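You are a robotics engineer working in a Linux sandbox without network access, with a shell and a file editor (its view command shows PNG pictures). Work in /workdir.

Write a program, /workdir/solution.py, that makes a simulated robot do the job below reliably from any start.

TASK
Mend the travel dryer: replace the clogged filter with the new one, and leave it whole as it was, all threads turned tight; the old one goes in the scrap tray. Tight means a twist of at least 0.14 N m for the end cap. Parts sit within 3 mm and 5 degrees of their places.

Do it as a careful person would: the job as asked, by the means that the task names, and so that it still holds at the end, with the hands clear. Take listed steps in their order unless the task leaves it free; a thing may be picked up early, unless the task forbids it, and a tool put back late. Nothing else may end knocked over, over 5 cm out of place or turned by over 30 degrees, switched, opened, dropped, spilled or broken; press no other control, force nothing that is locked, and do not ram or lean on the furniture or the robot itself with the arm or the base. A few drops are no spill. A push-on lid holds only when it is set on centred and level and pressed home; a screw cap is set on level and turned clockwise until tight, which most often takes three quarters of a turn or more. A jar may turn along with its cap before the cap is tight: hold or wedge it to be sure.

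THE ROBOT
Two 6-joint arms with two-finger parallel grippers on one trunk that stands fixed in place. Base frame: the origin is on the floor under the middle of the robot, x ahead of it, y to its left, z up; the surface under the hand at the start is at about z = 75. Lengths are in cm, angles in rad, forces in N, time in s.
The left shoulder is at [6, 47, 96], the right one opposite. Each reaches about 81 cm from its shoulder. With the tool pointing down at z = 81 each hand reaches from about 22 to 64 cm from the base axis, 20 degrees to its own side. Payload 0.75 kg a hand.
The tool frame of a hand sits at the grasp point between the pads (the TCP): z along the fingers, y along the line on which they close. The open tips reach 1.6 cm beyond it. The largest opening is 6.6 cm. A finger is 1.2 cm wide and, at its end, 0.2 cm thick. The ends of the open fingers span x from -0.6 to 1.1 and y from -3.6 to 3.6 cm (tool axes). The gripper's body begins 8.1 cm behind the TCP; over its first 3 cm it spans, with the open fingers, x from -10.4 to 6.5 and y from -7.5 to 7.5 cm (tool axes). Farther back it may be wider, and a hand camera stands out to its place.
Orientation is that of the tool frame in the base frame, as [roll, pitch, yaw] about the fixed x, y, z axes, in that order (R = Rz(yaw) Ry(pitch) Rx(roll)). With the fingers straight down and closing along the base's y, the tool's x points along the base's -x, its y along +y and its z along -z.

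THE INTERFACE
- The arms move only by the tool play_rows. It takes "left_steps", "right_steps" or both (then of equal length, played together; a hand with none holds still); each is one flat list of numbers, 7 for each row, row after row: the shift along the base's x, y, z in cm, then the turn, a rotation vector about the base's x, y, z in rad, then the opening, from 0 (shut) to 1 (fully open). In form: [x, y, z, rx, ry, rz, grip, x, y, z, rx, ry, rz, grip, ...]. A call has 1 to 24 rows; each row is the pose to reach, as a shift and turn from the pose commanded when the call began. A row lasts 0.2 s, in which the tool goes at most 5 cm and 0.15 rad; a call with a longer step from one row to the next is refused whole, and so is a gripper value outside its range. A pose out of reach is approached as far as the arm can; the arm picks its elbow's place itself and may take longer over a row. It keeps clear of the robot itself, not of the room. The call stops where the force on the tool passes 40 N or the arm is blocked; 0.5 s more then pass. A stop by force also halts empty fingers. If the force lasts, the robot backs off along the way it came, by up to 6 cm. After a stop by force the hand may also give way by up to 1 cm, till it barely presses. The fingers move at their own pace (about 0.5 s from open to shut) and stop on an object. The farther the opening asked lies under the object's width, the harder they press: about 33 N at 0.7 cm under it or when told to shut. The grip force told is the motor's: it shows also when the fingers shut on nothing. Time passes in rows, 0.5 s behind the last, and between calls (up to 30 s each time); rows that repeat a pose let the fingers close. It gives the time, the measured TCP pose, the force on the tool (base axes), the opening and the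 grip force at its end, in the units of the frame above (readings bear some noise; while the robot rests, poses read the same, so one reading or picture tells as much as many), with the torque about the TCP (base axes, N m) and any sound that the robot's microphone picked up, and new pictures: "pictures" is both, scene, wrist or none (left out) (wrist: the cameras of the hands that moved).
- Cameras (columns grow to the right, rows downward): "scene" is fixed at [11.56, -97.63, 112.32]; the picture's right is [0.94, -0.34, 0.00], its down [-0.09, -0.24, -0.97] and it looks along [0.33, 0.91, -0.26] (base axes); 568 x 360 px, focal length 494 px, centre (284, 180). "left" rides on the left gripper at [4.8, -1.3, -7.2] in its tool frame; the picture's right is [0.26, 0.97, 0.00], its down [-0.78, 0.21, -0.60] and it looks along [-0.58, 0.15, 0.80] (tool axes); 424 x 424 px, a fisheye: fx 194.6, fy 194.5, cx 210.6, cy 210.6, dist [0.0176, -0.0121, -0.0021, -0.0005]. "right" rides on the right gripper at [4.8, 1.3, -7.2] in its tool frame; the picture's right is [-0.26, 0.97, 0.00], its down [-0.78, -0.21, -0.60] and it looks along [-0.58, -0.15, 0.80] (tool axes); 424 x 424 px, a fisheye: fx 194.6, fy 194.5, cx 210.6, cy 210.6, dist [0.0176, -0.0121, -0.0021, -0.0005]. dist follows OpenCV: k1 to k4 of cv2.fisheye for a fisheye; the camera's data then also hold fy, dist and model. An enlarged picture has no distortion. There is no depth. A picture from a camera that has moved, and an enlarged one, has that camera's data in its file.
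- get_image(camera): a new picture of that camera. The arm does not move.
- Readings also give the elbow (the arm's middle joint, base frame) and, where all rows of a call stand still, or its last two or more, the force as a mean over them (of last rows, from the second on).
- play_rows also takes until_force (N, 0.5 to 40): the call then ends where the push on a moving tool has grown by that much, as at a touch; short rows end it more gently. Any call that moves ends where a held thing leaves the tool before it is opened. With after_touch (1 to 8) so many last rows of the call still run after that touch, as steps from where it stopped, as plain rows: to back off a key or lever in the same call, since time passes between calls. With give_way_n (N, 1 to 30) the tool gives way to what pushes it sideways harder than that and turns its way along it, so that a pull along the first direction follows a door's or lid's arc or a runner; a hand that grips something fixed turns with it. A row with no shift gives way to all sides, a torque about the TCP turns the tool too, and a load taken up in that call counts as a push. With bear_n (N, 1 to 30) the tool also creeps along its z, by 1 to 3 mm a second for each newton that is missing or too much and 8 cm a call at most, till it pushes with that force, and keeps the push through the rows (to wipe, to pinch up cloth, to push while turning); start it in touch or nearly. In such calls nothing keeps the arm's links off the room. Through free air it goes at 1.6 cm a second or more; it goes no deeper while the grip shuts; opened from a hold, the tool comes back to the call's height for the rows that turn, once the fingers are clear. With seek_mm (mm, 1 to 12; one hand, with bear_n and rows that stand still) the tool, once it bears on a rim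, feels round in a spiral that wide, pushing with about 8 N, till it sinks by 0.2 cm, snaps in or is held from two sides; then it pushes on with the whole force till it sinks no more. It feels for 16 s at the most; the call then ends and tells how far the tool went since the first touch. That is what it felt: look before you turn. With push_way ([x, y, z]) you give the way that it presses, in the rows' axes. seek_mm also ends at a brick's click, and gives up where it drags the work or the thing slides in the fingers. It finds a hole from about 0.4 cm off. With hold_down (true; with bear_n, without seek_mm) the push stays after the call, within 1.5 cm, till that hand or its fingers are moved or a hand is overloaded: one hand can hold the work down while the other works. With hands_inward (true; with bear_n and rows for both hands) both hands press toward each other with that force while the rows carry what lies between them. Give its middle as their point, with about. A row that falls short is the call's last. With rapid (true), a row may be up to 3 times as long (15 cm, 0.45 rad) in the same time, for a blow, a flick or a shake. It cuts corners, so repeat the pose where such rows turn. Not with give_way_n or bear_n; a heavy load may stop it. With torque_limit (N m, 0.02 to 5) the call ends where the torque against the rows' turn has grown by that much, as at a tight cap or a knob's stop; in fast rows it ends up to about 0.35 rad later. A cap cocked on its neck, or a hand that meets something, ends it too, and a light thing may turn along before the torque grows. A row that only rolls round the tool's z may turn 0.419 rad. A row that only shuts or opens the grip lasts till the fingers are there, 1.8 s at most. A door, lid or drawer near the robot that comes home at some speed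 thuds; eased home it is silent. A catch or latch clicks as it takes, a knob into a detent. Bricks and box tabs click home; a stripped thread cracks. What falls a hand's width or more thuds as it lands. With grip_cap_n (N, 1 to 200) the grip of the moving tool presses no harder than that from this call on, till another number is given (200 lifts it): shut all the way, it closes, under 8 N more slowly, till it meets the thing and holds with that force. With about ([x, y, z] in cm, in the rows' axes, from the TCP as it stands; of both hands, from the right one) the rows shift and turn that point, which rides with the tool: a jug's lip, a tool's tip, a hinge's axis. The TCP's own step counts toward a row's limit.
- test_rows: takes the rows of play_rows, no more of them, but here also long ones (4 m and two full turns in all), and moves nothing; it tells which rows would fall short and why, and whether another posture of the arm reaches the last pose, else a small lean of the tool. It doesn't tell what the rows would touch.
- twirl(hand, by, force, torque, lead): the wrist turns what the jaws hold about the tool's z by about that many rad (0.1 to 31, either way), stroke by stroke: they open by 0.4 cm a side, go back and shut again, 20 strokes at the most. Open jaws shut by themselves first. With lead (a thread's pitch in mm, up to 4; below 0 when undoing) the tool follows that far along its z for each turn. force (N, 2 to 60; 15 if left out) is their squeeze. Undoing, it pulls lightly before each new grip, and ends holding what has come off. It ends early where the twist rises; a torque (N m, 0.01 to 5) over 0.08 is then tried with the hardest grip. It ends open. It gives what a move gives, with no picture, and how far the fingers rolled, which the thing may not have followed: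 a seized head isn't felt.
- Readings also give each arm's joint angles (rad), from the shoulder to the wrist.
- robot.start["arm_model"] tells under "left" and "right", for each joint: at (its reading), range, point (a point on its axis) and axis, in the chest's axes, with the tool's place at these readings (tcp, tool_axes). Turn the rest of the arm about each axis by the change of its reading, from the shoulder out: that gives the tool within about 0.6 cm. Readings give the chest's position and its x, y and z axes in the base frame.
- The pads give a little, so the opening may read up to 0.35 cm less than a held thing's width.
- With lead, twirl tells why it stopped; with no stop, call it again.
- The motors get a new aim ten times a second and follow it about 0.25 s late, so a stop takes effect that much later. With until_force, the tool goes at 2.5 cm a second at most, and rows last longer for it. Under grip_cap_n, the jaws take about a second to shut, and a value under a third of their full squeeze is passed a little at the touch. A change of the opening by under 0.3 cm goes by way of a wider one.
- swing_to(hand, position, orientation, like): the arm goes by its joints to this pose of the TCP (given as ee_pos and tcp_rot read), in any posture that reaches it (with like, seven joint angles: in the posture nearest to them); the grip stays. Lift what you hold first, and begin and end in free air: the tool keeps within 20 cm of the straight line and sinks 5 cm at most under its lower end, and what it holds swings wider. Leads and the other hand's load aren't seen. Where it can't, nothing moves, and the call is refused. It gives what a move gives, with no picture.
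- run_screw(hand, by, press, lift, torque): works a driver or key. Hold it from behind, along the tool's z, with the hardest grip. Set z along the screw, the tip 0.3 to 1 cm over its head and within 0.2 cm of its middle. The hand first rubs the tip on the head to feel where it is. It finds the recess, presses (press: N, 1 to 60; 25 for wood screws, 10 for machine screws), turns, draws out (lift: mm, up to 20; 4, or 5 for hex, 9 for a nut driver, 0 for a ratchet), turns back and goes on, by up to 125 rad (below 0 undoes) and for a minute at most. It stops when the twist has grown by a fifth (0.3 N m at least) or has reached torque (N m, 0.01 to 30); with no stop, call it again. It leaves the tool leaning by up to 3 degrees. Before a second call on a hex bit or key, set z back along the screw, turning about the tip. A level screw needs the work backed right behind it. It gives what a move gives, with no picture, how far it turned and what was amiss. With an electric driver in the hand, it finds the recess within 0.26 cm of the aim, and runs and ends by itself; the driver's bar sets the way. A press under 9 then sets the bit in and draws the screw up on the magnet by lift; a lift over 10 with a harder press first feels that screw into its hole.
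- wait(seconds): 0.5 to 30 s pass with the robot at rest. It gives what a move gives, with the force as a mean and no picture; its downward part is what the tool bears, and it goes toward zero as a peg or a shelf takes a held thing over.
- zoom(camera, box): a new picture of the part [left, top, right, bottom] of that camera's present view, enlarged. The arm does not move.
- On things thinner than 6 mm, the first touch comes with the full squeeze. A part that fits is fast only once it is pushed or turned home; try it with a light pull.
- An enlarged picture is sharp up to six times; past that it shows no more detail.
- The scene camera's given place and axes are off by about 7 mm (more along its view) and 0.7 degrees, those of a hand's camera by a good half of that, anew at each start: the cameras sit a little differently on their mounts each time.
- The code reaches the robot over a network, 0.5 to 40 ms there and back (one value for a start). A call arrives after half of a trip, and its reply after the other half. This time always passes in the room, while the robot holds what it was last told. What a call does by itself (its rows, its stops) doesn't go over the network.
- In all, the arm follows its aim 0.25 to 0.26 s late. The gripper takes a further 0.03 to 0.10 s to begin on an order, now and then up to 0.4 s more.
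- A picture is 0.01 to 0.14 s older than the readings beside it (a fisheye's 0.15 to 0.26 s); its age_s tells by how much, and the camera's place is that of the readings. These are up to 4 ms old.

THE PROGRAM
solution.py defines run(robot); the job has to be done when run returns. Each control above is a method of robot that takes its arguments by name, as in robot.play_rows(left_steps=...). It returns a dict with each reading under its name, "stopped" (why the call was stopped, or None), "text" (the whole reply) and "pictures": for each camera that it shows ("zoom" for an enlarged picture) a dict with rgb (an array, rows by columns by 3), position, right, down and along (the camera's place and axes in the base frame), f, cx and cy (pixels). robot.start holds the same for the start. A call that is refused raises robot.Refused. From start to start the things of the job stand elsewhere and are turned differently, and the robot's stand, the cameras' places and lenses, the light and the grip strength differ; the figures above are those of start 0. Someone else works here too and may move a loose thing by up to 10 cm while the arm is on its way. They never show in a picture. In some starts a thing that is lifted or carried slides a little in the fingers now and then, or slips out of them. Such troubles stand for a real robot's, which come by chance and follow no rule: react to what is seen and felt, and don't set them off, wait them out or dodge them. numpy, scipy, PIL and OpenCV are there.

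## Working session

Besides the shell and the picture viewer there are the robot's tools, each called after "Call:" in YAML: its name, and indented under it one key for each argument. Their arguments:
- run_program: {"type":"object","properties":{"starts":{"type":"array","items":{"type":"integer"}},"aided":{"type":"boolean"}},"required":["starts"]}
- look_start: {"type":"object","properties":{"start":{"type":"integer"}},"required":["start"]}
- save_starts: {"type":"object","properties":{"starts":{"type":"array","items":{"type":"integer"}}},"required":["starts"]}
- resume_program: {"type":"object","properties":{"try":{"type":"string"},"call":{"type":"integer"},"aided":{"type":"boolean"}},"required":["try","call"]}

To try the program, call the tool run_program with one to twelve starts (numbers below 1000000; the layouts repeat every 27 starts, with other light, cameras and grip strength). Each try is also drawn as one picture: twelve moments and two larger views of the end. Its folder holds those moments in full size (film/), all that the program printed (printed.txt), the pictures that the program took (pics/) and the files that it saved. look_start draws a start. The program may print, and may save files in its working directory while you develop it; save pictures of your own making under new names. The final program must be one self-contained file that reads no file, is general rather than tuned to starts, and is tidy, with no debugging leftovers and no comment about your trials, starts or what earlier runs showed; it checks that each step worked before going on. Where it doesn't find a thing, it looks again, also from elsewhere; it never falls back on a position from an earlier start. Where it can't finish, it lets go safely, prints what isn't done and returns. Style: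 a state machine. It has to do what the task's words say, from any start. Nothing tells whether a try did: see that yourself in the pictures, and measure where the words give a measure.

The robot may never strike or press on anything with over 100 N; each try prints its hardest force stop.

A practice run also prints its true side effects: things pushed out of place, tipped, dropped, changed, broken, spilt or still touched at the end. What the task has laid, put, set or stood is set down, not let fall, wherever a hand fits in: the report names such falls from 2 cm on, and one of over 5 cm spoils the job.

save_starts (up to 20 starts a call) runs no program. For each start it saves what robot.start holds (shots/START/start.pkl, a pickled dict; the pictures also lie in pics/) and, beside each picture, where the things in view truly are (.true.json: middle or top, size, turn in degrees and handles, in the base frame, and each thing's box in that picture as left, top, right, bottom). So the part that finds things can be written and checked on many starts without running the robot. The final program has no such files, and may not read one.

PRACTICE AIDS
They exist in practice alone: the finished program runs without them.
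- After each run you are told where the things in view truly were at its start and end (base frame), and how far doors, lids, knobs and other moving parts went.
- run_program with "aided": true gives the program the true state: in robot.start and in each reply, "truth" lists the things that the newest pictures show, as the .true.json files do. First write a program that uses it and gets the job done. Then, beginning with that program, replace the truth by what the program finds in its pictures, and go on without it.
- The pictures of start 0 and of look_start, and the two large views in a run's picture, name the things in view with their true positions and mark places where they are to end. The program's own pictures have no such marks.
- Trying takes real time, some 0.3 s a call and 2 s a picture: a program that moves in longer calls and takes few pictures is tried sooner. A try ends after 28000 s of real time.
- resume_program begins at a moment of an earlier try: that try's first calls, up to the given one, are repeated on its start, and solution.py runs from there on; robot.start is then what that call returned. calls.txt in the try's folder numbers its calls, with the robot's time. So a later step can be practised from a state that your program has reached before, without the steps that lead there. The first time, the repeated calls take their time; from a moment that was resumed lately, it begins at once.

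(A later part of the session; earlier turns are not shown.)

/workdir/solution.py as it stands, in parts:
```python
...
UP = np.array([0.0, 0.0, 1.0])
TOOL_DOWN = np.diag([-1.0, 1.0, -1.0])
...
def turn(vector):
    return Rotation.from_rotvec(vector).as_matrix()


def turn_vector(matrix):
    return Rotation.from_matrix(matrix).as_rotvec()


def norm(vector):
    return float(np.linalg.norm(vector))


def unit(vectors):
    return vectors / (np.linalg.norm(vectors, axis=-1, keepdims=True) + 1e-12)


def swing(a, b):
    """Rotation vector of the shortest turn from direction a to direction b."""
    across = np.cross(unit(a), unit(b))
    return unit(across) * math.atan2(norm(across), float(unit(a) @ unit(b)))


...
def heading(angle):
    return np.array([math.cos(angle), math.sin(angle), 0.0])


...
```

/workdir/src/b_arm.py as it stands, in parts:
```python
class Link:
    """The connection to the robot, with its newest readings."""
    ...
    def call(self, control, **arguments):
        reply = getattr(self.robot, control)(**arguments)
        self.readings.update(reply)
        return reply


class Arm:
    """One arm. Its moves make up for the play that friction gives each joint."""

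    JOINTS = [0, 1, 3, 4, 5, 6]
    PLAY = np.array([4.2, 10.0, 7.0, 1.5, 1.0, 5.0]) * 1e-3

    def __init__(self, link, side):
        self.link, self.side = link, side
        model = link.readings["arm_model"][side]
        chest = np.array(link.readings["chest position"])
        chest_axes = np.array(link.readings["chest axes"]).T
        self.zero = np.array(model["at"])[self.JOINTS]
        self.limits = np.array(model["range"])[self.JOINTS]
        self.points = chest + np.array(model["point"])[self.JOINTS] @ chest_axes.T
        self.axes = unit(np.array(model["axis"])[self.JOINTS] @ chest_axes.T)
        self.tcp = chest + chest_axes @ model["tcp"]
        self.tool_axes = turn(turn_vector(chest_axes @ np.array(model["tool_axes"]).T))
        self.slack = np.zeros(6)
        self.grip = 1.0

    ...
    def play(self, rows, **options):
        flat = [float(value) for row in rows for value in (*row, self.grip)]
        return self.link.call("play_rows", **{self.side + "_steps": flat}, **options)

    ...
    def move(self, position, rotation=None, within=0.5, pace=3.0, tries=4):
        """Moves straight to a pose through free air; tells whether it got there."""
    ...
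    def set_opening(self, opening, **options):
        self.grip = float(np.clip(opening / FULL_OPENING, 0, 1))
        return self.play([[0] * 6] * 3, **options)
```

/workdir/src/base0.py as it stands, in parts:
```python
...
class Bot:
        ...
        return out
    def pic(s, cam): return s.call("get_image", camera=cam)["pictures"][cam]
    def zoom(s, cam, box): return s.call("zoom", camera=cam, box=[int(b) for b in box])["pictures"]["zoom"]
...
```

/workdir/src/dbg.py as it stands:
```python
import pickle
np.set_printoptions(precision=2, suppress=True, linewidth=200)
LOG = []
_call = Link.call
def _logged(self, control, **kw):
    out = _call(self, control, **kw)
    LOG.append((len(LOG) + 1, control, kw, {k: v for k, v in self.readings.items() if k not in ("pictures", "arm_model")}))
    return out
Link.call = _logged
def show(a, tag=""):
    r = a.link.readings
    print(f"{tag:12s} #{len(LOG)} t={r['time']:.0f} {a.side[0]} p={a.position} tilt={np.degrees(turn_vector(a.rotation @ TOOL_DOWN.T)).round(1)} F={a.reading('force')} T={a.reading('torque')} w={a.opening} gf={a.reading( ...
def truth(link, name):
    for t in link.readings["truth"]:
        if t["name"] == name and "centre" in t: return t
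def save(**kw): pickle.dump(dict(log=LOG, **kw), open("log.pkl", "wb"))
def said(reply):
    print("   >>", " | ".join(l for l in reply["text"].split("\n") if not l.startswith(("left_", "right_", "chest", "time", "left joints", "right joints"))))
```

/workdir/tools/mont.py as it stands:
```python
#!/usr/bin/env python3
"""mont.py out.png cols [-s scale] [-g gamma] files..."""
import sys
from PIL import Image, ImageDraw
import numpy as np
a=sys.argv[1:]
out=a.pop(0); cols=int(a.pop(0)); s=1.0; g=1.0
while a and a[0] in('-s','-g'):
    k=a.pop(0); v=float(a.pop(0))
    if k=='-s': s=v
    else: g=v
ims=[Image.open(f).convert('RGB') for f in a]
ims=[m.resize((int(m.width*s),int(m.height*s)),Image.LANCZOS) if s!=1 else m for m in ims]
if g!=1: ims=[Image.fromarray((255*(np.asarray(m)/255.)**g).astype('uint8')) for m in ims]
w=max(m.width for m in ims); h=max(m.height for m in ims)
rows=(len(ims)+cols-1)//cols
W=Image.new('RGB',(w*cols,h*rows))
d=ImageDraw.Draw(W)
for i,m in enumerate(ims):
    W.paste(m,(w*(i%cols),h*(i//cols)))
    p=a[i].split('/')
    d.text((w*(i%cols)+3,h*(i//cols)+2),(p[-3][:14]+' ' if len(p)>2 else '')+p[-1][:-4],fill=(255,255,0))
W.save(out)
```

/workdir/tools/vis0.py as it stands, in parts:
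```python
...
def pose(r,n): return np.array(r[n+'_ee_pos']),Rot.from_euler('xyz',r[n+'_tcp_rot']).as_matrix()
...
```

```bash
cd /workdir; sed -i 's/PLAY = np.array(\[4.2, 10.0, 7.0, 1.5, 1.0, 5.0\])/PLAY = np.array([3.5, 8.7, 5.2, 0.6, 0.0, 3.7])/' src/b_arm.py
cat > src/c_vision.py <<'EOF'
class Picture:
    """A picture with its lens and the camera's place and axes in a chosen frame."""

    def __init__(self, data, place=None, axes=None):
        self.data = data
        self.place = np.array(data["position"]) if place is None else place
        self.axes = np.column_stack([data["right"], data["down"], data["along"]]) if axes is None else axes
        self.rgb = np.asarray(data["rgb"], np.float32)
        self.grey = cv2.GaussianBlur(self.rgb.mean(2), (0, 0), 0.8)
        self.focal = np.array([data["f"], data.get("fy", data["f"])])
        self.middle = np.array([data["cx"], data["cy"]]) - 0.5
        self.fisheye = data.get("model") == "fisheye"

    def bend(self, angle):
        return angle * np.polyval([*self.data["dist"][::-1], 1.0], angle * angle)

    def project(self, points):
        local = (points - self.place) @ self.axes
        if self.fisheye:
            radial = np.hypot(local[..., 0], local[..., 1]) + 1e-9
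            scale = self.bend(np.minimum(np.arctan2(radial, local[..., 2]), 1.5)) / radial
        else:
            scale = 1 / np.maximum(local[..., 2], 1e-3)
        return local[..., :2] * scale[..., None] * self.focal + self.middle

    def rays(self, pixels):
        flat = (np.asarray(pixels, float) - self.middle) / self.focal
        if self.fisheye:
            radial = np.linalg.norm(flat, axis=-1, keepdims=True) + 1e-9
            table = np.linspace(0, 1.4, 300)
            flat = flat / radial * np.tan(np.interp(radial, self.bend(table), table))
        return unit(np.concatenate([flat, np.ones_like(flat[..., :1])], -1)) @ self.axes.T

    def on_level(self, pixels, height):
        rays = self.rays(pixels)
        return self.place + rays * (height - self.place[2]) / np.minimum(rays[..., 2:], -0.02)

    def shows(self, pixels, margin=3):
        size = np.array(self.grey.shape[::-1])
        inside = ((pixels >= margin) & (pixels < size - 1 - margin)).all(-1)
        if self.fisheye:
            inside &= np.linalg.norm(pixels - self.middle, axis=-1) < size[0] / 2 - margin
        return inside

    def sample(self, pixels, layer=None):
        layer = self.grey if layer is None else layer
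        grid = np.ascontiguousarray(pixels, np.float32).reshape(-1, pixels.shape[-2], 2)
        values = cv2.remap(layer, grid, None, cv2.INTER_LINEAR, borderMode=cv2.BORDER_REPLICATE)
        return values.reshape(pixels.shape[:-1] + layer.shape[2:])


class Edges:
    """Points on a thing's edges: their direction, their outer side, and whether that side
    is brighter (+1), darker (-1) or either (0)."""

    def __init__(self, points, along, outward, sign, group=0):
        self.points, self.along, self.outward = np.broadcast_arrays(points, along, outward)
        self.sign = np.broadcast_to(sign, len(self.points))
        self.group = np.broadcast_to(group, len(self.points))

    def fields(self):
        return self.points, self.along, self.outward, self.sign, self.group

    @staticmethod
    def joined(parts):
        return Edges(*(np.concatenate(field) for field in zip(*(part.fields() for part in parts))))

    def only(self, keep):
        return Edges(*(field[keep] for field in self.fields()))

    def placed(self, position, rotation):
        return Edges(position + self.points @ rotation.T, self.along @ rotation.T,
                     self.outward @ rotation.T, self.sign, self.group)

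    def seen_in(self, picture):
        """Their pixels, and there the unit normals that point to the outer side."""
        pixels = picture.project(self.points)
        along = unit(picture.project(self.points + 0.01 * self.along) - pixels)
        normals = np.column_stack([along[:, 1], -along[:, 0]])
        outward = picture.project(self.points + 0.01 * self.outward) - pixels
        return pixels, normals * np.where((normals * outward).sum(1) < 0, -1, 1)[:, None]


def contrast(outer, inner, sign):
    step = (outer - inner) / (outer + inner + 30.0)
    return np.where(sign == 0, np.abs(step), step * sign)


def best_shift(picture, edges, shifts, spacing):
    """The shift, out of many, that lays the edges best on those in the picture."""
    edges = edges.only(slice(None, None, max(1, len(edges.sign) // 130)))
    pixels, normals = edges.seen_in(picture)
    width = max(1.0, spacing * picture.focal[0] / norm(edges.points.mean(0) - picture.place))
    layer = cv2.GaussianBlur(picture.grey, (0, 0), 0.45 * width)
    scores = []
    for batch in np.array_split(shifts, 1 + len(shifts) // 2000):
        moved = picture.project(edges.points + batch[:, None])
        steps = contrast(picture.sample(moved + 0.8 * width * normals, layer),
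                         picture.sample(moved - 0.8 * width * normals, layer), edges.sign)
        scores.append((np.tanh(steps / 0.12) * picture.shows(moved)).mean(1))
    return shifts[np.concatenate(scores).argmax()]


def find_steps(picture, pixels, normals, sign, reach):
    """Along each normal: the distance to the clearest edge within reach, and its contrast."""
    span = np.arange(-reach - 1.5, reach + 1.51, 0.5)
    profile = picture.sample(pixels[:, None] + span[:, None] * normals[:, None])
    slope = profile[:, 4:] - profile[:, :-4]
    slope = np.where(sign[:, None] == 0, np.abs(slope), slope * sign[:, None])
    span, rows = span[2:-2], np.arange(len(pixels))
    peak = (slope[:, 1:-1] >= slope[:, :-2]) & (slope[:, 1:-1] > slope[:, 2:])
    merit = np.where(peak, slope[:, 1:-1] * (1 - 0.5 * (span[1:-1] / reach) ** 2), 0)
    best = merit.argmax(1) + 1
    before, top, after = (slope[rows, best + k] for k in (-1, 0, 1))
    offset = span[best] + 0.25 * np.clip((before - after) / np.minimum(before - 2 * top + after, -1e-6), -2, 2)
    strength = np.where(merit.max(1) > 0, top / (2 * profile[rows, best + 2] + 30.0), 0)
    return offset, strength * picture.shows(pixels)


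class Fit:
    """A pose fitted to a picture's edges, with the share of them that agree."""

    def __init__(self, position, rotation, share=0.0, shares=None, spread=None):
        self.position, self.rotation, self.share, self.shares, self.spread = position, rotation, share, shares, spread

    @property
    def axis(self):
        return self.rotation[:, 2]


def fit_edges(picture, edges_at, position, rotation, reach, trust):
    """Refines a pose. edges_at(position, rotation) gives the edges that are in sight there;
    trust is how far the given pose may be off: three lengths and three angles about its own axes."""
    start, turned = position, rotation
    scale = picture.focal[0] / norm(position - picture.place)
    prior = 1 / np.asarray(trust, float) ** 2
    for shrink in (1, 0.8, 0.6, 0.4, 0.3, 0, 0):
        span = max(2.0, round(reach * scale * shrink))
        edges = edges_at(position, rotation)
        if len(edges.sign) < 12:
            return Fit(position, rotation)
        pixels, normals = edges.seen_in(picture)
        offset, strength = find_steps(picture, pixels, normals, edges.sign, span)
        arms = edges.points - position
        motions = [*turned.T[:, None], *(np.cross(axis, arms) for axis in turned.T)]
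        jacobian = np.column_stack([((picture.project(edges.points + 1e-3 * motion) - pixels) * normals).sum(1)
                                    for motion in motions]) / 1e-3
        drift = np.r_[(position - start) @ turned, turn_vector(rotation @ turned.T) @ turned]
        step = np.zeros(6)
        for softness in (0.6, 0.3, 0.2, 0.2):
            miss = offset - jacobian @ step
            weight = np.clip(strength / 0.06, 0, 1) ** 2 / (1 + (miss / (softness * span)) ** 2) ** 2 / 0.5 ** 2
            hessian = jacobian.T @ (jacobian * weight[:, None]) + np.diag(prior)
            step = np.linalg.solve(hessian, jacobian.T @ (weight * offset) - prior * drift)
        position, rotation = position + turned @ step[:3], turn(turned @ step[3:]) @ rotation
    agree = (np.abs(offset - jacobian @ step) < 0.9) & (strength > 0.015)
    shares = {int(group): float(agree[edges.group == group].mean()) for group in np.unique(edges.group)}
    return Fit(position, rotation, float(agree.mean()), shares, np.sqrt(np.diag(np.linalg.inv(hessian))))


def shift_grid(picture, position, across, deep, spacing):
    """Shifts that fill a cylinder about the line of sight."""
    sight = turn(swing(UP, position - picture.place))
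    ticks = np.arange(-math.ceil(across / spacing), math.ceil(across / spacing) + 1) * spacing
    depths = np.arange(-math.ceil(deep / spacing / 3), math.ceil(deep / spacing / 3) + 1) * spacing * 3
    grid = np.stack(np.meshgrid(ticks, ticks, depths), -1).reshape(-1, 3)
    return grid[np.hypot(grid[:, 0], grid[:, 1]) <= across + spacing / 2] @ sight.T


def finger_edges(opening):
    """The straight edges of both fingers' outlines, in the tool frame."""
    lines = (([-2.347, 0.576, -4.0], [-0.273, 0.002, 1.779], 16, [0, -1, 0]),
             ([-0.19, 0.002, 1.782], [0.42, 0.005, 1.806], 6, [0, -1, 0]),
             ([0.784, 0.366, 1.4], [1.312, 1.481, -1.2], 14, [0, 1, 1]))
    parts = []
    for side in (1, -1):
        for first, last, count, outward in lines:
            first, last, mirror = np.array(first), np.array(last), np.array([1, side, 1])
            points = first + (last - first) * np.linspace(0.05, 0.95, count)[:, None] + [0, opening / 2, 0]
            parts.append(Edges(points * mirror, unit(last - first) * mirror, outward * mirror, 1, len(parts)))
    return Edges.joined(parts)


def rim(radius, depth, sign, group=0, count=72):
    """A circle about a round part's axis, so far under its top."""
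    angles = (np.arange(count) + 0.37) * 2 * math.pi / count
    outward = np.column_stack([np.cos(angles), np.sin(angles), np.zeros(count)])
    return Edges(radius * outward - depth * UP, np.cross(UP, outward), outward, sign, group)


class Eye:
    """A hand's camera. Its pictures are placed in the base frame by the arm's readings."""

    def __init__(self, link, arm):
        self.link, self.arm = link, arm
        self.lens = Picture(link.robot.start["pictures"][arm.side])
        self.place = (self.lens.place - arm.position) @ arm.rotation
        self.axes = turn(turn_vector(arm.rotation.T @ self.lens.axes))

    def placed(self, data):
        rotation = self.arm.rotation
        return Picture(data, self.arm.position + rotation @ self.place, rotation @ self.axes)

    def look(self):
        return self.placed(self.link.call("get_image", camera=self.arm.side)["pictures"][self.arm.side])

    def look_at(self, points, margin=8):
        """An enlarged picture that holds these points."""
        pixels = self.placed(self.lens.data).project(np.asarray(points))
        low, high = pixels.min(0), pixels.max(0)
        half = min(140, max(36, (high - low).max() / 2 + margin))
        middle = np.clip((low + high) / 2, half, np.array(self.lens.grey.shape[::-1]) - half)
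        box = [int(value) for value in (*(middle - half), *(middle + half))]
        return self.placed(self.link.call("zoom", camera=self.arm.side, box=box)["pictures"]["zoom"])

    def calibrate(self):
        """Corrects the camera's place on the hand by where the fingers appear."""
        position, rotation = self.arm.position, self.arm.rotation
        fingers = finger_edges(self.arm.opening)
        edges = fingers.placed(position, rotation)
        picture = self.look_at(edges.points, 22)
        shift = best_shift(picture, edges, shift_grid(picture, position, 1.0, 1.8, 0.1), 0.1)
        fit = fit_edges(picture, fingers.placed, position + shift, rotation, 0.15, [0.5] * 3 + [0.006] * 3)
        if fit.share < 0.8 or min(fit.shares.values()) < 0.4:
            return False
        self.place = (picture.place - fit.position) @ fit.rotation
        self.axes = fit.rotation.T @ picture.axes
        return True


EOF
cat > src/exp6.py <<'EOF'
CAPE = Edges.joined([rim(r + s * 0.105, 0, s, 0, 60) for r in (0.814, 1.267, 1.72, 2.174) for s in (-1, 1)])
def see_cap(eye, pos, axis=UP, across=1.5):
    Rr = turn(swing(UP, axis))
    pic = eye.look_at(rim(3.2 + across / 2, 0, 0).placed(pos, Rr).points)
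    sh = best_shift(pic, CAPE.placed(pos, Rr), shift_grid(pic, pos, across, across, 0.1), 0.1)
    f = fit_edges(pic, CAPE.placed, pos + sh, Rr, 0.15, [1, 1, 1, .1, .1, 1e-4])
    print("cap", f.position, np.degrees(f.axis[:2]), "share %.2f" % f.share, "tool", (f.position - eye.arm.position) @ eye.arm.rotation)
    return f
def scene_zoom(link, P, half=9):
    pic = Picture(link.robot.start["pictures"]["scene"]); uv = pic.project(np.array(P)); h = max(30, half * pic.focal[0] / norm(P - pic.place))
    link.call("zoom", camera="scene", box=[int(max(0, uv[0] - 1.57 * h)), int(max(0, uv[1] - h)), int(uv[0] + 1.57 * h), int(uv[1] + h)])
def hold_pose(cap, yaw, beta=1.15, r=11.3, z=86.0):
    u = heading(yaw); zt = -u * math.sin(beta) - UP * math.cos(beta); xt = u * math.cos(beta) - UP * math.sin(beta)
    return np.array([cap[0], cap[1], z]) + r * u, np.column_stack([xt, np.cross(zt, xt), zt])
def run(robot):
    link = Link(robot); L, R = Arm(link, "left"), Arm(link, "right"); EL, ER = Eye(link, L), Eye(link, R)
    t = truth(link, "end cap"); cap = np.array(t["centre"]) + [0, 0, 1.7]; yaw = math.radians(truth(link, "cordless travel dryer")["yaw"])
    R.move([32, -25, 110], turn([0, -0.7, 0]) @ TOOL_DOWN, 1.5)
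    L.move([32, 18, 110], turn([0, -0.7, 0]) @ TOOL_DOWN, 1.5)
    print(EL.calibrate(), EL.place, ER.calibrate(), ER.place)
    P, Q = hold_pose(cap, yaw)
    pre = P - 8 * Q[:, 2] + 2 * UP
    out = link.call("swing_to", hand="right", position=list(pre + 4 * UP), orientation=list(Rotation.from_matrix(Q).as_euler("xyz"))); said(out); show(R, "swung"); print(R.angles)
    R.move(pre, Q); ER.look()
    R.move(P - 3 * Q[:, 2], Q, 0.3); ER.look(); show(R, "pre")
    for h in (12, 8, 4):
        L.move(cap + [0, 0, h], TOOL_DOWN, 0.2); f = see_cap(EL, cap)
    EL.look(); scene_zoom(link, cap - 8 * UP, 14)
    R.move(P, Q, 0.15); ER.look(); EL.look(); show(R, "at")
    R.set_opening(0); show(R, "shut"); ER.look()
    f = see_cap(EL, cap); scene_zoom(link, cap - 8 * UP, 14)
    save()
EOF
cat > tools/b.sh <<'EOF'
#!/bin/bash
# build an experiment: b.sh exp_file
cd /workdir; cat src/[a-z]_*.py src/dbg.py "$@" > solution.py; python3 -m py_compile solution.py
EOF
cat > tools/pics.sh <<'EOF'
#!/bin/bash
# pics.sh 'sed selector' cols [scale] [run]
cd /workdir; r=${4:-$(ls -d runs/* | tail -1)}
tools/mont.py /tmp/m.png ${2:-4} -s ${3:-1} -g 0.75 $(ls $r/pics/*.png | grep -v /000_ | sed -n "$1")
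EOF
chmod +x tools/*.sh; tools/b.sh src/exp6.py
```

```text
(no output)
```

Call:
run_program:
  starts: [3]
  aided: true

```text
start 3: the program ran to its end; ended at 40 s after 36 calls; force stops 0; side effects: hd body is still touched; picture: runs/010_start3/film.png
truly, at the start (base frame, cm): cordless travel dryer middle [28.7, -2.5, 83.4], turned -131.0 degrees; new filter middle [37.1, 15.0, 76.5], turned 44.0 degrees; end cap middle [31.3, 0.4, 92.5], turned -131.0 degrees; scrap tray top [31.5, -26.4, 75.4], turned -114.0 degrees; scrap tray middle [31.5, -26.4, 76.4], turned -114.0 degrees; old toothbrush middle [51.0, -3.5, 75.8], turned -10.0 degrees; brush-cleaning rake middle [50.1, 3.0, 75.7], turned 10.0 degrees; sponge middle [50.0, 20.0, 76.6]; dryer leaflet middle [66.5, -28.5, 88.3], turned -90.0 degrees
truly, at the end (base frame, cm): cordless travel dryer middle [29.1, -2.7, 83.4], turned -128.0 degrees; new filter middle [37.1, 15.0, 76.5], turned 44.0 degrees; end cap middle [31.4, 0.4, 92.5], turned -128.0 degrees; scrap tray top [31.5, -26.4, 75.4], turned -114.0 degrees; scrap tray middle [31.5, -26.4, 76.4], turned -114.0 degrees; old toothbrush middle [51.0, -3.5, 75.8], turned -10.0 degrees; brush-cleaning rake middle [50.1, 3.0, 75.7], turned 10.0 degrees; sponge middle [50.0, 20.0, 76.6]; lilac hairbrush middle [55.6, 11.0, 76.4], turned 3.0 degrees; plastic cup middle [65.5, 20.0, 80.0], turned -90.0 degrees
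truly, parts that move: spray bottle trigger turns from 0 (shut) to 20 (open) degrees: -0 at the start, -0 to -0 on the way, -0 at the end
True [ 4.72 -1.3  -6.8 ] True [ 5.29  1.46 -7.24]
   >> 
swung        #5 t=9 r p=[ 19.19 -13.69  95.08] tilt=[ 27.9 -61.3  43.3] F=[1.7 1.2 3.1] T=[-0.03  0.06  0.03] w=6.64 gf=0.0 stop=None
[ 1.51 -0.18  2.63  1.08 -0.68 -0.66]
pre          #10 t=14 r p=[ 22.16 -10.36  87.04] tilt=[ 27.9 -61.3  43.4] F=[ 0.1 -2.7  0.5] T=[-0.05  0.03  0.1 ] w=6.64 gf=0.0 stop=None
cap [31.29  0.64 93.87] [1.13 0.11] share 0.90 tool [ 0.18 -0.16 12.16]
cap [31.35  0.56 93.9 ] [1.35 0.31] share 0.90 tool [-0.08  0.08  8.19]
cap [31.42  0.53 93.91] [1.19 0.61] share 0.90 tool [-0.14  0.21  4.42]
at           #32 t=38 r p=[23.78 -7.94 86.08] tilt=[ 28.5 -61.6  43.7] F=[-3.6  0.1  3.4] T=[-0.23  0.35 -0.2 ] w=6.64 gf=0.0 stop=None
shut         #33 t=39 r p=[23.79 -7.95 86.07] tilt=[ 28.5 -61.6  43.6] F=[-2.8 -2.   3.5] T=[-0.15  0.42 -0.07] w=2.5 gf=32.4 stop=None
cap [31.58  0.51 93.89] [1.47 0.24] share 0.89 tool [-0.3   0.17  4.46]
```

```bash
cd /workdir; tools/pics.sh '3,4p;7,14p' 4 0.75
```

```text
(no output)
```

View /tmp/m.png

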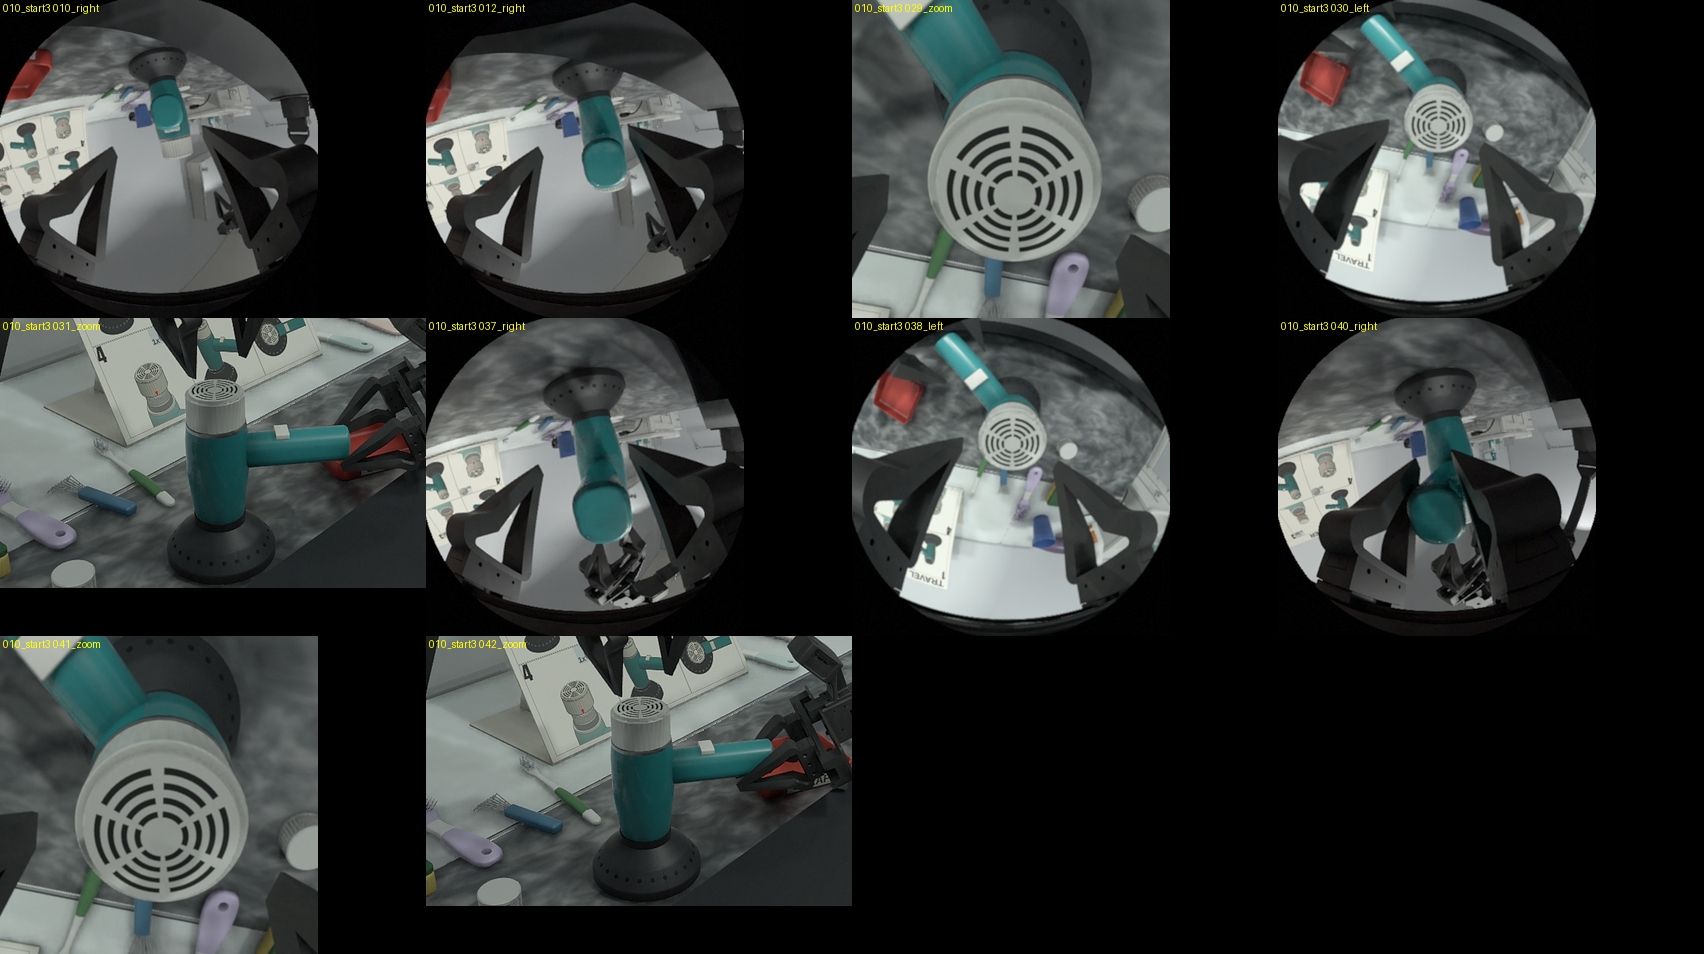

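```bash
cd /workdir; python3 - <<'EOF'
s=open('src/exp6.py').read()
open('src/expc.py','w').write(s[:s.index('def run(')])
EOF
cat > src/exp7.py <<'EOF'
def run(robot):
    link = Link(robot); L, R = Arm(link, "left"), Arm(link, "right"); EL, ER = Eye(link, L), Eye(link, R)
    t = truth(link, "end cap"); cap = np.array(t["centre"]) + [0, 0, 1.7]; yaw = math.radians(truth(link, "cordless travel dryer")["yaw"])
    R.move([32, -25, 110], turn([0, -0.7, 0]) @ TOOL_DOWN, 1.5)
    L.move([32, 18, 110], turn([0, -0.7, 0]) @ TOOL_DOWN, 1.5)
    print(EL.calibrate(), repr(EL.place), repr(turn_vector(EL.axes)*1000), ER.calibrate(), ER.place, turn_vector(ER.axes)*1000)
    P, Q = hold_pose(cap, yaw, z=87.7)
    pre = P - 8 * Q[:, 2]
    out = link.call("swing_to", hand="right", position=list(pre + 4 * UP), orientation=list(Rotation.from_matrix(Q).as_euler("xyz")))
    end = np.array([cap[0], cap[1], 87]) + 13.6 * heading(yaw)
    box = end + 2.5 * np.vstack([np.eye(3), -np.eye(3)])
    R.move(pre, Q); ER.look_at(box)
    R.move(P - 4 * Q[:, 2], Q, 0.3); ER.look_at(box); show(R, "pre")
    L.move(cap + [0, 0, 6], TOOL_DOWN, 0.5); EL.look_at(np.vstack([box, cap + 3, cap - 3]))
    R.move(P, Q, 0.15); ER.look_at(box)
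    R.set_opening(0); show(R, "shut"); ER.look()
    f = see_cap(EL, cap)
    for h in (3.0, 2.2):
        Q = turn(swing(UP, f.axis)) @ TOOL_DOWN
        L.move(f.position + h * f.axis, Q, 0.1, tries=6); f = see_cap(EL, f.position, f.axis, 0.5)
    for h in (1.0, -0.6):
        L.move(f.position + h * f.axis, Q, 0.1, pace=0.5, tries=3); show(L, "down")
    f = see_cap(EL, f.position, f.axis, 0.5); scene_zoom(link, cap - 2 * UP, 7)
    L.set_opening(0); show(L, "shut"); f = see_cap(EL, f.position, f.axis, 0.5)
    out = link.call("twirl", hand="left", by=-12.0, force=25, lead=-3.0); said(out); show(L, "twirled"); show(R)
    scene_zoom(link, cap - 2 * UP, 7); EL.look()
    save()
EOF
tools/b.sh src/expc.py src/exp7.py
```

```text
(no output)
```

Call:
run_program:
  starts: [3]
  aided: true

```text
start 3: the program ran to its end; ended at 80 s after 40 calls; force stops 0; side effects: hd body is still touched; picture: runs/011_start3/film.png
truly, at the start (base frame, cm): cordless travel dryer middle [28.7, -2.5, 83.4], turned -131.0 degrees; new filter middle [37.1, 15.0, 76.5], turned 44.0 degrees; end cap middle [31.3, 0.4, 92.5], turned -131.0 degrees; scrap tray top [31.5, -26.4, 75.4], turned -114.0 degrees; scrap tray middle [31.5, -26.4, 76.4], turned -114.0 degrees; old toothbrush middle [51.0, -3.5, 75.8], turned -10.0 degrees; brush-cleaning rake middle [50.1, 3.0, 75.7], turned 10.0 degrees; sponge middle [50.0, 20.0, 76.6]; dryer leaflet middle [66.5, -28.5, 88.3], turned -90.0 degrees
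truly, at the end (base frame, cm): cordless travel dryer middle [29.2, -2.8, 83.4], turned -127.0 degrees; new filter middle [37.1, 15.0, 76.5], turned 44.0 degrees; end cap middle [31.6, 0.3, 92.6], turned -82.0 degrees; scrap tray middle [31.5, -26.4, 76.4], turned -114.0 degrees; brush-cleaning rake middle [50.1, 3.0, 75.7], turned 10.0 degrees; old toothbrush middle [51.0, -3.5, 75.8], turned -10.0 degrees; sponge middle [50.0, 20.0, 76.6]; lilac hairbrush middle [55.6, 11.0, 76.4], turned 3.0 degrees; plastic cup middle [65.5, 20.0, 80.0], turned -90.0 degrees
truly, parts that move: spray bottle trigger turns from 0 (shut) to 20 (open) degrees: -0 at the start, -0 to -0 on the way, -0 at the end
True array([ 4.72, -1.3 , -6.8 ]) array([-546.31, -418.63, 1264.23]) True [ 5.29  1.46 -7.24] [-442.11 -583.98 1756.85]
pre          #11 t=16 r p=[ 21.39 -10.79  89.22] tilt=[ 27.9 -61.3  43.6] F=[-0.3  0.8 -1.2] T=[-0.08  0.12 -0.04] w=6.64 gf=0.1 stop=None
shut         #18 t=25 r p=[23.95 -8.29 87.61] tilt=[ 27.8 -61.6  42.9] F=[ 0.2 -2.2 -0.2] T=[0.12 0.12 0.07] w=3.05 gf=32.7 stop=None
cap [31.62  0.45 93.9 ] [1.3  0.16] share 0.90 tool [-0.26  0.01  5.93]
cap [31.64  0.47 93.91] [1.34 0.28] share 0.90 tool [-0.08 -0.01  3.  ]
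cap [31.69  0.47 93.95] [1.46 0.38] share 0.90 tool [-0.14  0.    2.16]
down         #31 t=40 l p=[31.75  0.48 94.88] tilt=[-0.3  1.2  0.2] F=[-5.1  7.  -1.9] T=[-0.06 -0.11  0.05] w=6.6 gf=0.0 stop=None
down         #33 t=43 l p=[31.76  0.49 93.38] tilt=[-0.3  1.3 -0. ] F=[ 2.7 -4.4  1.5] T=[ 0.01  0.09 -0.01] w=6.6 gf=0.0 stop=None
cap [31.82  0.55 93.96] [1.29 0.22] share 0.90 tool [-0.05  0.06 -0.58]
shut         #36 t=45 l p=[31.76  0.51 93.37] tilt=[-0.2  1.3 -0. ] F=[ 3.6 -6.4  3.1] T=[ 0.13 -0.1  -0.02] w=5.68 gf=32.8 stop=None
cap [31.79  0.52 93.95] [1.45 0.22] share 0.90 tool [-0.01  0.01 -0.58]
   >> stopped: the force on the tool changed by as much as was asked; the commanded pose is now the measured one | fingers rolled: -0.768 | strokes: 2
twirled      #38 t=80 l p=[31.69  0.61 97.05] tilt=[  2.    0.7 114.1] F=[-2.5  4.7 -3.9] T=[-0.08 -0.12 -0.04] w=6.63 gf=0.1 stop=the force on the tool changed by as much as was asked; the commanded pose is now the measured one
             #38 t=80 r p=[23.9  -8.16 87.62] tilt=[ 27.6 -61.8  43.4] F=[-0.5 -1.5 -0.3] T=[ 0.02 -0.12 -0.1 ] w=3.04 gf=32.6 stop=the force on the tool changed by as much as was asked; the commanded pose is now the measured one
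```

```bash
cd /workdir; tools/pics.sh '3,7p;11,15p' 4 0.75; tail -5 $(ls -d runs/* | tail -1)/calls.txt
```

```text
36 44.9 s play_rows
37 44.9 s zoom
38 80.0 s twirl
39 80.0 s zoom
40 80.0 s get_image
```

View /tmp/m.png

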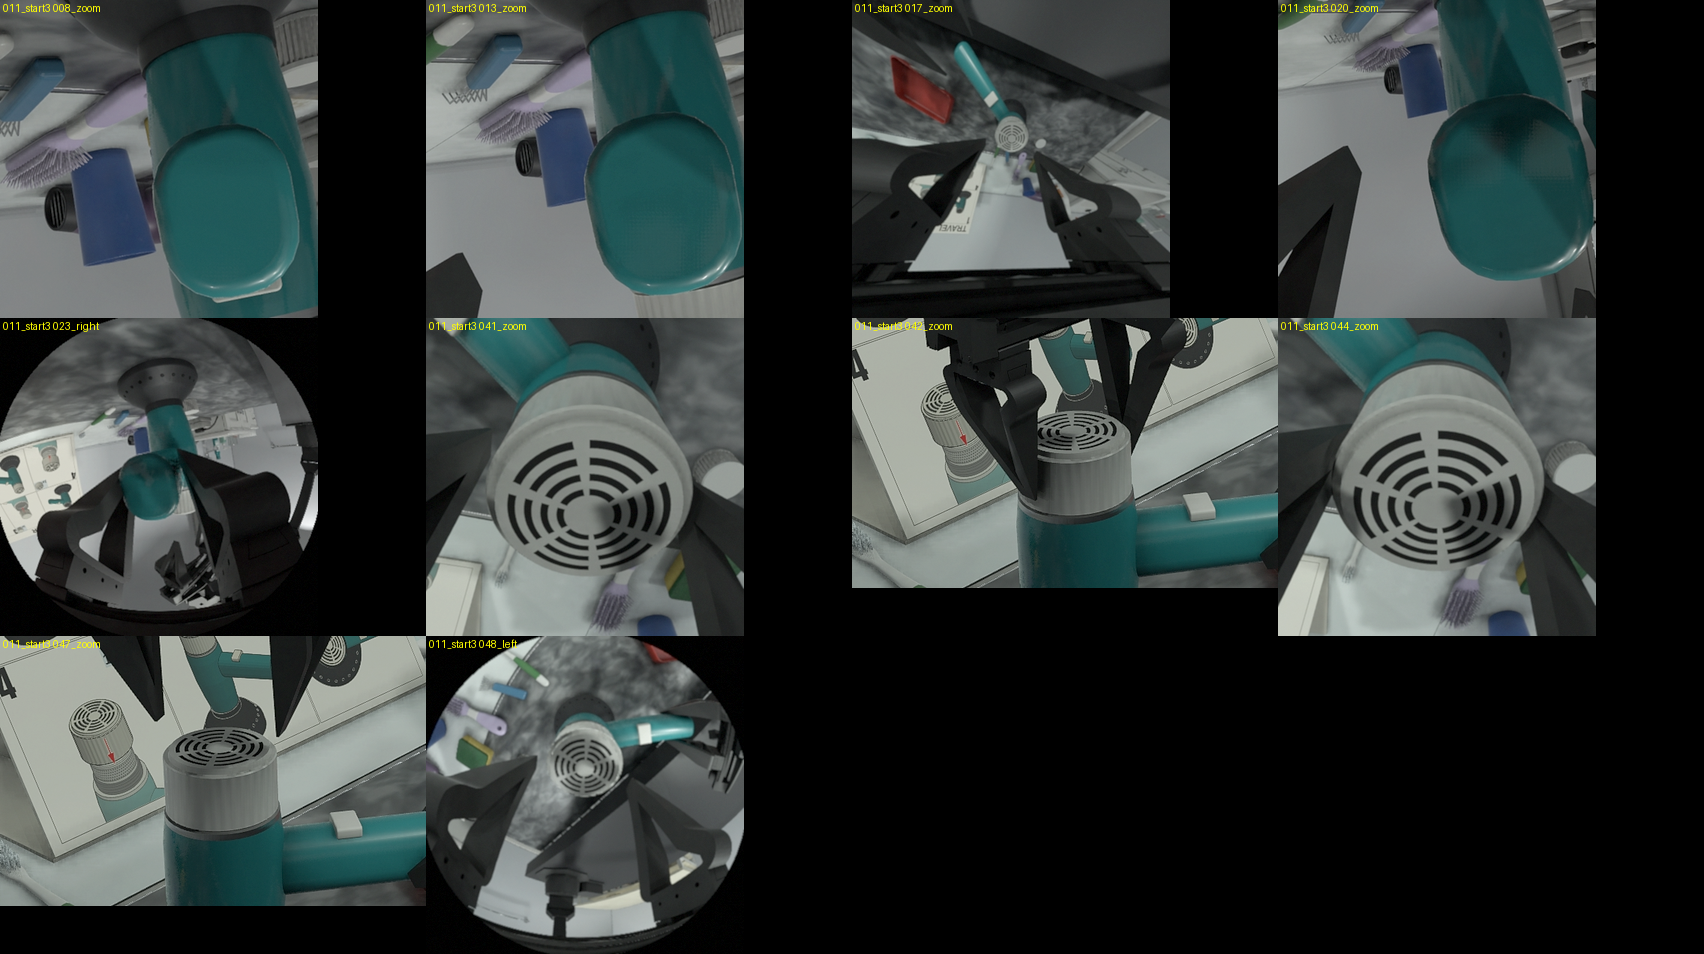

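```bash
cd /workdir; cat >> src/expc.py <<'EOF'
def setup(robot):
    link = Link(robot); L, R = Arm(link, "left"), Arm(link, "right"); EL, ER = Eye(link, L), Eye(link, R)
    t = truth(link, "end cap"); cap = np.array(t["centre"]) + [0, 0, 1.7]; yaw = math.radians(truth(link, "cordless travel dryer")["yaw"])
    R.move([32, -25, 110], TOOL_DOWN, 1.5)
    L.move([32, 18, 110], turn([0, -0.7, 0]) @ TOOL_DOWN, 1.5)
    print(EL.calibrate(), repr(EL.place))
    P, Q = hold_pose(cap, yaw, z=87.7)
    pre = P - 8 * Q[:, 2]
    out = link.call("swing_to", hand="right", position=list(pre + 4 * UP), orientation=list(Rotation.from_matrix(Q).as_euler("xyz")))
    R.move(P - 4 * Q[:, 2], Q, 0.3); R.move(P, Q, 0.15)
    R.set_opening(0); show(R, "shut")
    return link, L, R, EL, ER, cap
def roll_to(L, j6):
    d = j6 - L.angles[5]; n = math.ceil(abs(d) / 0.4); z = -L.rotation[:, 2]
    L.play([[0, 0, 0, *(z * d * (i + 1) / n)] for i in range(n)])
def grab_cap(L, EL, cap, depth=0.6):
    f = see_cap(EL, cap)
    for h in (2.4,):
        Q = turn(swing(-L.rotation[:, 2], f.axis)) @ L.rotation
        L.move(f.position + h * f.axis, Q, 0.1, tries=6); f = see_cap(EL, f.position, f.axis, 0.5)
    for h in (1.0, -depth):
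        L.move(f.position + h * f.axis, Q, 0.1, pace=0.5, tries=3)
    f = see_cap(EL, f.position, f.axis, 0.5)
    L.set_opening(0); show(L, "shut")
    return f
def tr(link, name):
    t = truth(link, name)
    return (t["centre"], t["yaw"], t["tilt"]) if t else None
EOF
cat > src/exp8.py <<'EOF'
def run(robot):
    link, L, R, EL, ER, cap = setup(robot)
    L.move(cap + [0, 0, 5], TOOL_DOWN, 0.5)
    for stroke in range(2):
        roll_to(L, -2.85); L.move(cap + [0, 0, 4], None, 0.5)
        f = grab_cap(L, EL, cap)
        for k in range(8):
            n = 5; d = 0.71
            L.play([[*(f.axis * 0.3 * d / 6.283 * (i + 1) / n), *(f.axis * d * (i + 1) / n)] for i in range(n)]); show(L, "roll")
            if k % 2: see_cap(EL, L.position + 0.6 * UP, UP, 0.5); print(tr(link, "end cap"), tr(link, "cordless travel dryer"))
        scene_zoom(link, cap - 2 * UP, 7)
        if stroke == 0:
            L.set_opening(9); L.move(L.position + 3.5 * UP, None, 0.3, pace=0.7)
    for k in range(3):
        L.move(L.position + (0.6, 1.0, 4.0)[k] * UP, None, 0.15, pace=0.5, tries=1); show(L, "lift"); scene_zoom(link, cap - 2 * UP, 7); EL.look()
        print(tr(link, "end cap"), tr(link, "cordless travel dryer"))
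    print([t for t in link.readings["truth"] if t["centre"][2] > 85 and t["centre"][0] < 45] if all("centre" in t for t in link.readings["truth"]) else link.readings["truth"][:5])
    save()
EOF
tools/b.sh src/expc.py src/exp8.py
```

```text
(no output)
```

Call:
run_program:
  starts: [3]
  aided: true

```text
start 3: the program ran to its end; ended at 115 s after 88 calls; force stops 0; side effects: hd body is still touched; hd cap is still touched; picture: runs/012_start3/film.png
truly, at the start (base frame, cm): cordless travel dryer middle [28.7, -2.5, 83.4], turned -131.0 degrees; new filter middle [37.1, 15.0, 76.5], turned 44.0 degrees; end cap middle [31.3, 0.4, 92.5], turned -131.0 degrees; scrap tray top [31.5, -26.4, 75.4], turned -114.0 degrees; scrap tray middle [31.5, -26.4, 76.4], turned -114.0 degrees; old toothbrush middle [51.0, -3.5, 75.8], turned -10.0 degrees; brush-cleaning rake middle [50.1, 3.0, 75.7], turned 10.0 degrees; sponge middle [50.0, 20.0, 76.6]; dryer leaflet middle [66.5, -28.5, 88.3], turned -90.0 degrees
truly, at the end (base frame, cm): cordless travel dryer middle [29.7, -1.5, 86.5], turned -129.0 degrees; new filter middle [37.1, 15.0, 76.5], turned 44.0 degrees; end cap middle [31.4, -0.1, 96.6], turned 164.0 degrees; scrap tray top [31.5, -26.4, 75.4], turned -114.0 degrees; scrap tray middle [31.5, -26.4, 76.4], turned -114.0 degrees; brush-cleaning rake middle [50.1, 3.0, 75.7], turned 10.0 degrees; old toothbrush middle [51.0, -3.5, 75.8], turned -10.0 degrees; sponge middle [50.0, 20.0, 76.6]; lilac hairbrush middle [55.6, 11.0, 76.4], turned 3.0 degrees; plastic cup middle [65.5, 20.0, 80.0], turned -90.0 degrees
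truly, parts that move: spray bottle trigger turns from 0 (shut) to 20 (open) degrees: -0 at the start, -0 to -0 on the way, -0 at the end
.7, 83.6], -128.0, 2)
roll         #70 t=101 l p=[31.41  0.17 94.02] tilt=[   1.5    4.3 -102.1] F=[-6.7 12.1 -6.8] T=[-0.35 -0.37 -0.17] w=5.77 gf=32.6 stop=None
roll         #71 t=102 l p=[31.48  0.22 94.08] tilt=[  2.2   4.8 -61.5] F=[-3.9  7.8 -4.2] T=[ 0.    0.05 -0.13] w=5.77 gf=32.6 stop=None
cap [31.44  0.3  94.61] [ 1.03 -1.28] share 0.87 tool [ 0.14 -0.   -0.52]
([31.3, 0.3, 93.2], 2.0, 2) ([28.9, -2.5, 83.6], -128.0, 2)
roll         #73 t=104 l p=[31.6   0.12 94.11] tilt=[  2.4   4.9 -20.7] F=[ 3.2 -4.2  0.8] T=[-0.39  0.06 -0.13] w=5.77 gf=32.9 stop=None
roll         #74 t=105 l p=[31.78  0.1  94.09] tilt=[ 2.7  4.2 19.9] F=[ 3.2 -4.4 -0.7] T=[-0.79 -0.23 -0.13] w=5.78 gf=32.9 stop=None
cap [31.67  0.07 94.66] [ 0.89 -2.42] share 0.90 tool [ 0.15  0.04 -0.56]
([31.4, -0.1, 93.2], 83.0, 2) ([29.1, -2.7, 83.5], -129.0, 2)
roll         #76 t=107 l p=[31.89  0.17 94.12] tilt=[ 2.5  3.4 60.8] F=[  7.5 -11.1   4.2] T=[-0.3  -0.28 -0.13] w=5.78 gf=33.1 stop=None
roll         #77 t=108 l p=[31.89  0.25 94.14] tilt=[  2.6   2.3 101.5] F=[  7.6 -10.5   4.1] T=[-0.07  0.01 -0.15] w=5.78 gf=33.7 stop=None
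cap [31.88  0.16 94.71] [ 2.   -1.76] share 0.83 tool [ 0.08  0.05 -0.57]
([31.8, -0.1, 93.2], 165.0, 2) ([29.2, -2.8, 83.5], -129.0, 2)
lift         #80 t=110 l p=[31.75  0.4  94.42] tilt=[  3.    1.5 102. ] F=[ 0.4  0.3 -5.3] T=[ 0.24 -0.35  0.  ] w=5.78 gf=33.1 stop=None
([31.7, 0.0, 93.5], 166.0, 2) ([29.2, -2.6, 83.8], -129.0, 2)
lift         #83 t=112 l p=[31.73  0.47 94.88] tilt=[  3.4   1.2 102. ] F=[-1.2  2.6 -8.5] T=[ 0.1  -0.45 -0.04] w=5.76 gf=33.2 stop=None
([31.7, 0.1, 94.0], 165.0, 3) ([29.2, -2.4, 84.2], -129.0, 3)
lift         #86 t=115 l p=[31.51  0.17 97.82] tilt=[  4.7   0.7 101.8] F=[ -9.7  13.7 -21.6] T=[-0.14 -0.95 -0.05] w=5.89 gf=33.3 stop=None
([31.4, -0.1, 96.6], 164.0, 10) ([29.7, -1.5, 86.5], -129.0, 10)
[{'name': 'cordless travel dryer', 'centre': [29.7, -1.5, 86.5], 'size': [19.4, 11.6, 16.8], 'yaw': -129.0, 'tilt': 10, 'foot_top_z': [76.3, 96.7]}, {'name': 'new filter', 'centre': [37.1, 15.0, 76.5], 'size': [4.2, 4.2, 3.0], 'yaw': 44.0, 'tilt': 0, 'foot_top_z': [75.0, 78.0]}, {'name': 'end cap', 'centre': [31.4, -0.1, 96.6], 'size': [5.9, 5.9, 3.4], 'yaw': 164.0, 'tilt': 10, 'foot_top_z': [94.4, 98.9]}, {'name': 'scrap tray', 'top': [31.5, -26.4, 75.4], 'size': [11.6, 8.6], 'yaw': -114.0}, {'name': 'scrap tray', 'centre': [31.5, -26.4, 76.4], 'size': [13.0, 10.0, 2.8], 'yaw': -114.0, 'tilt': 0, 'foot_top_z': [75.0, 77.8]}]
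```

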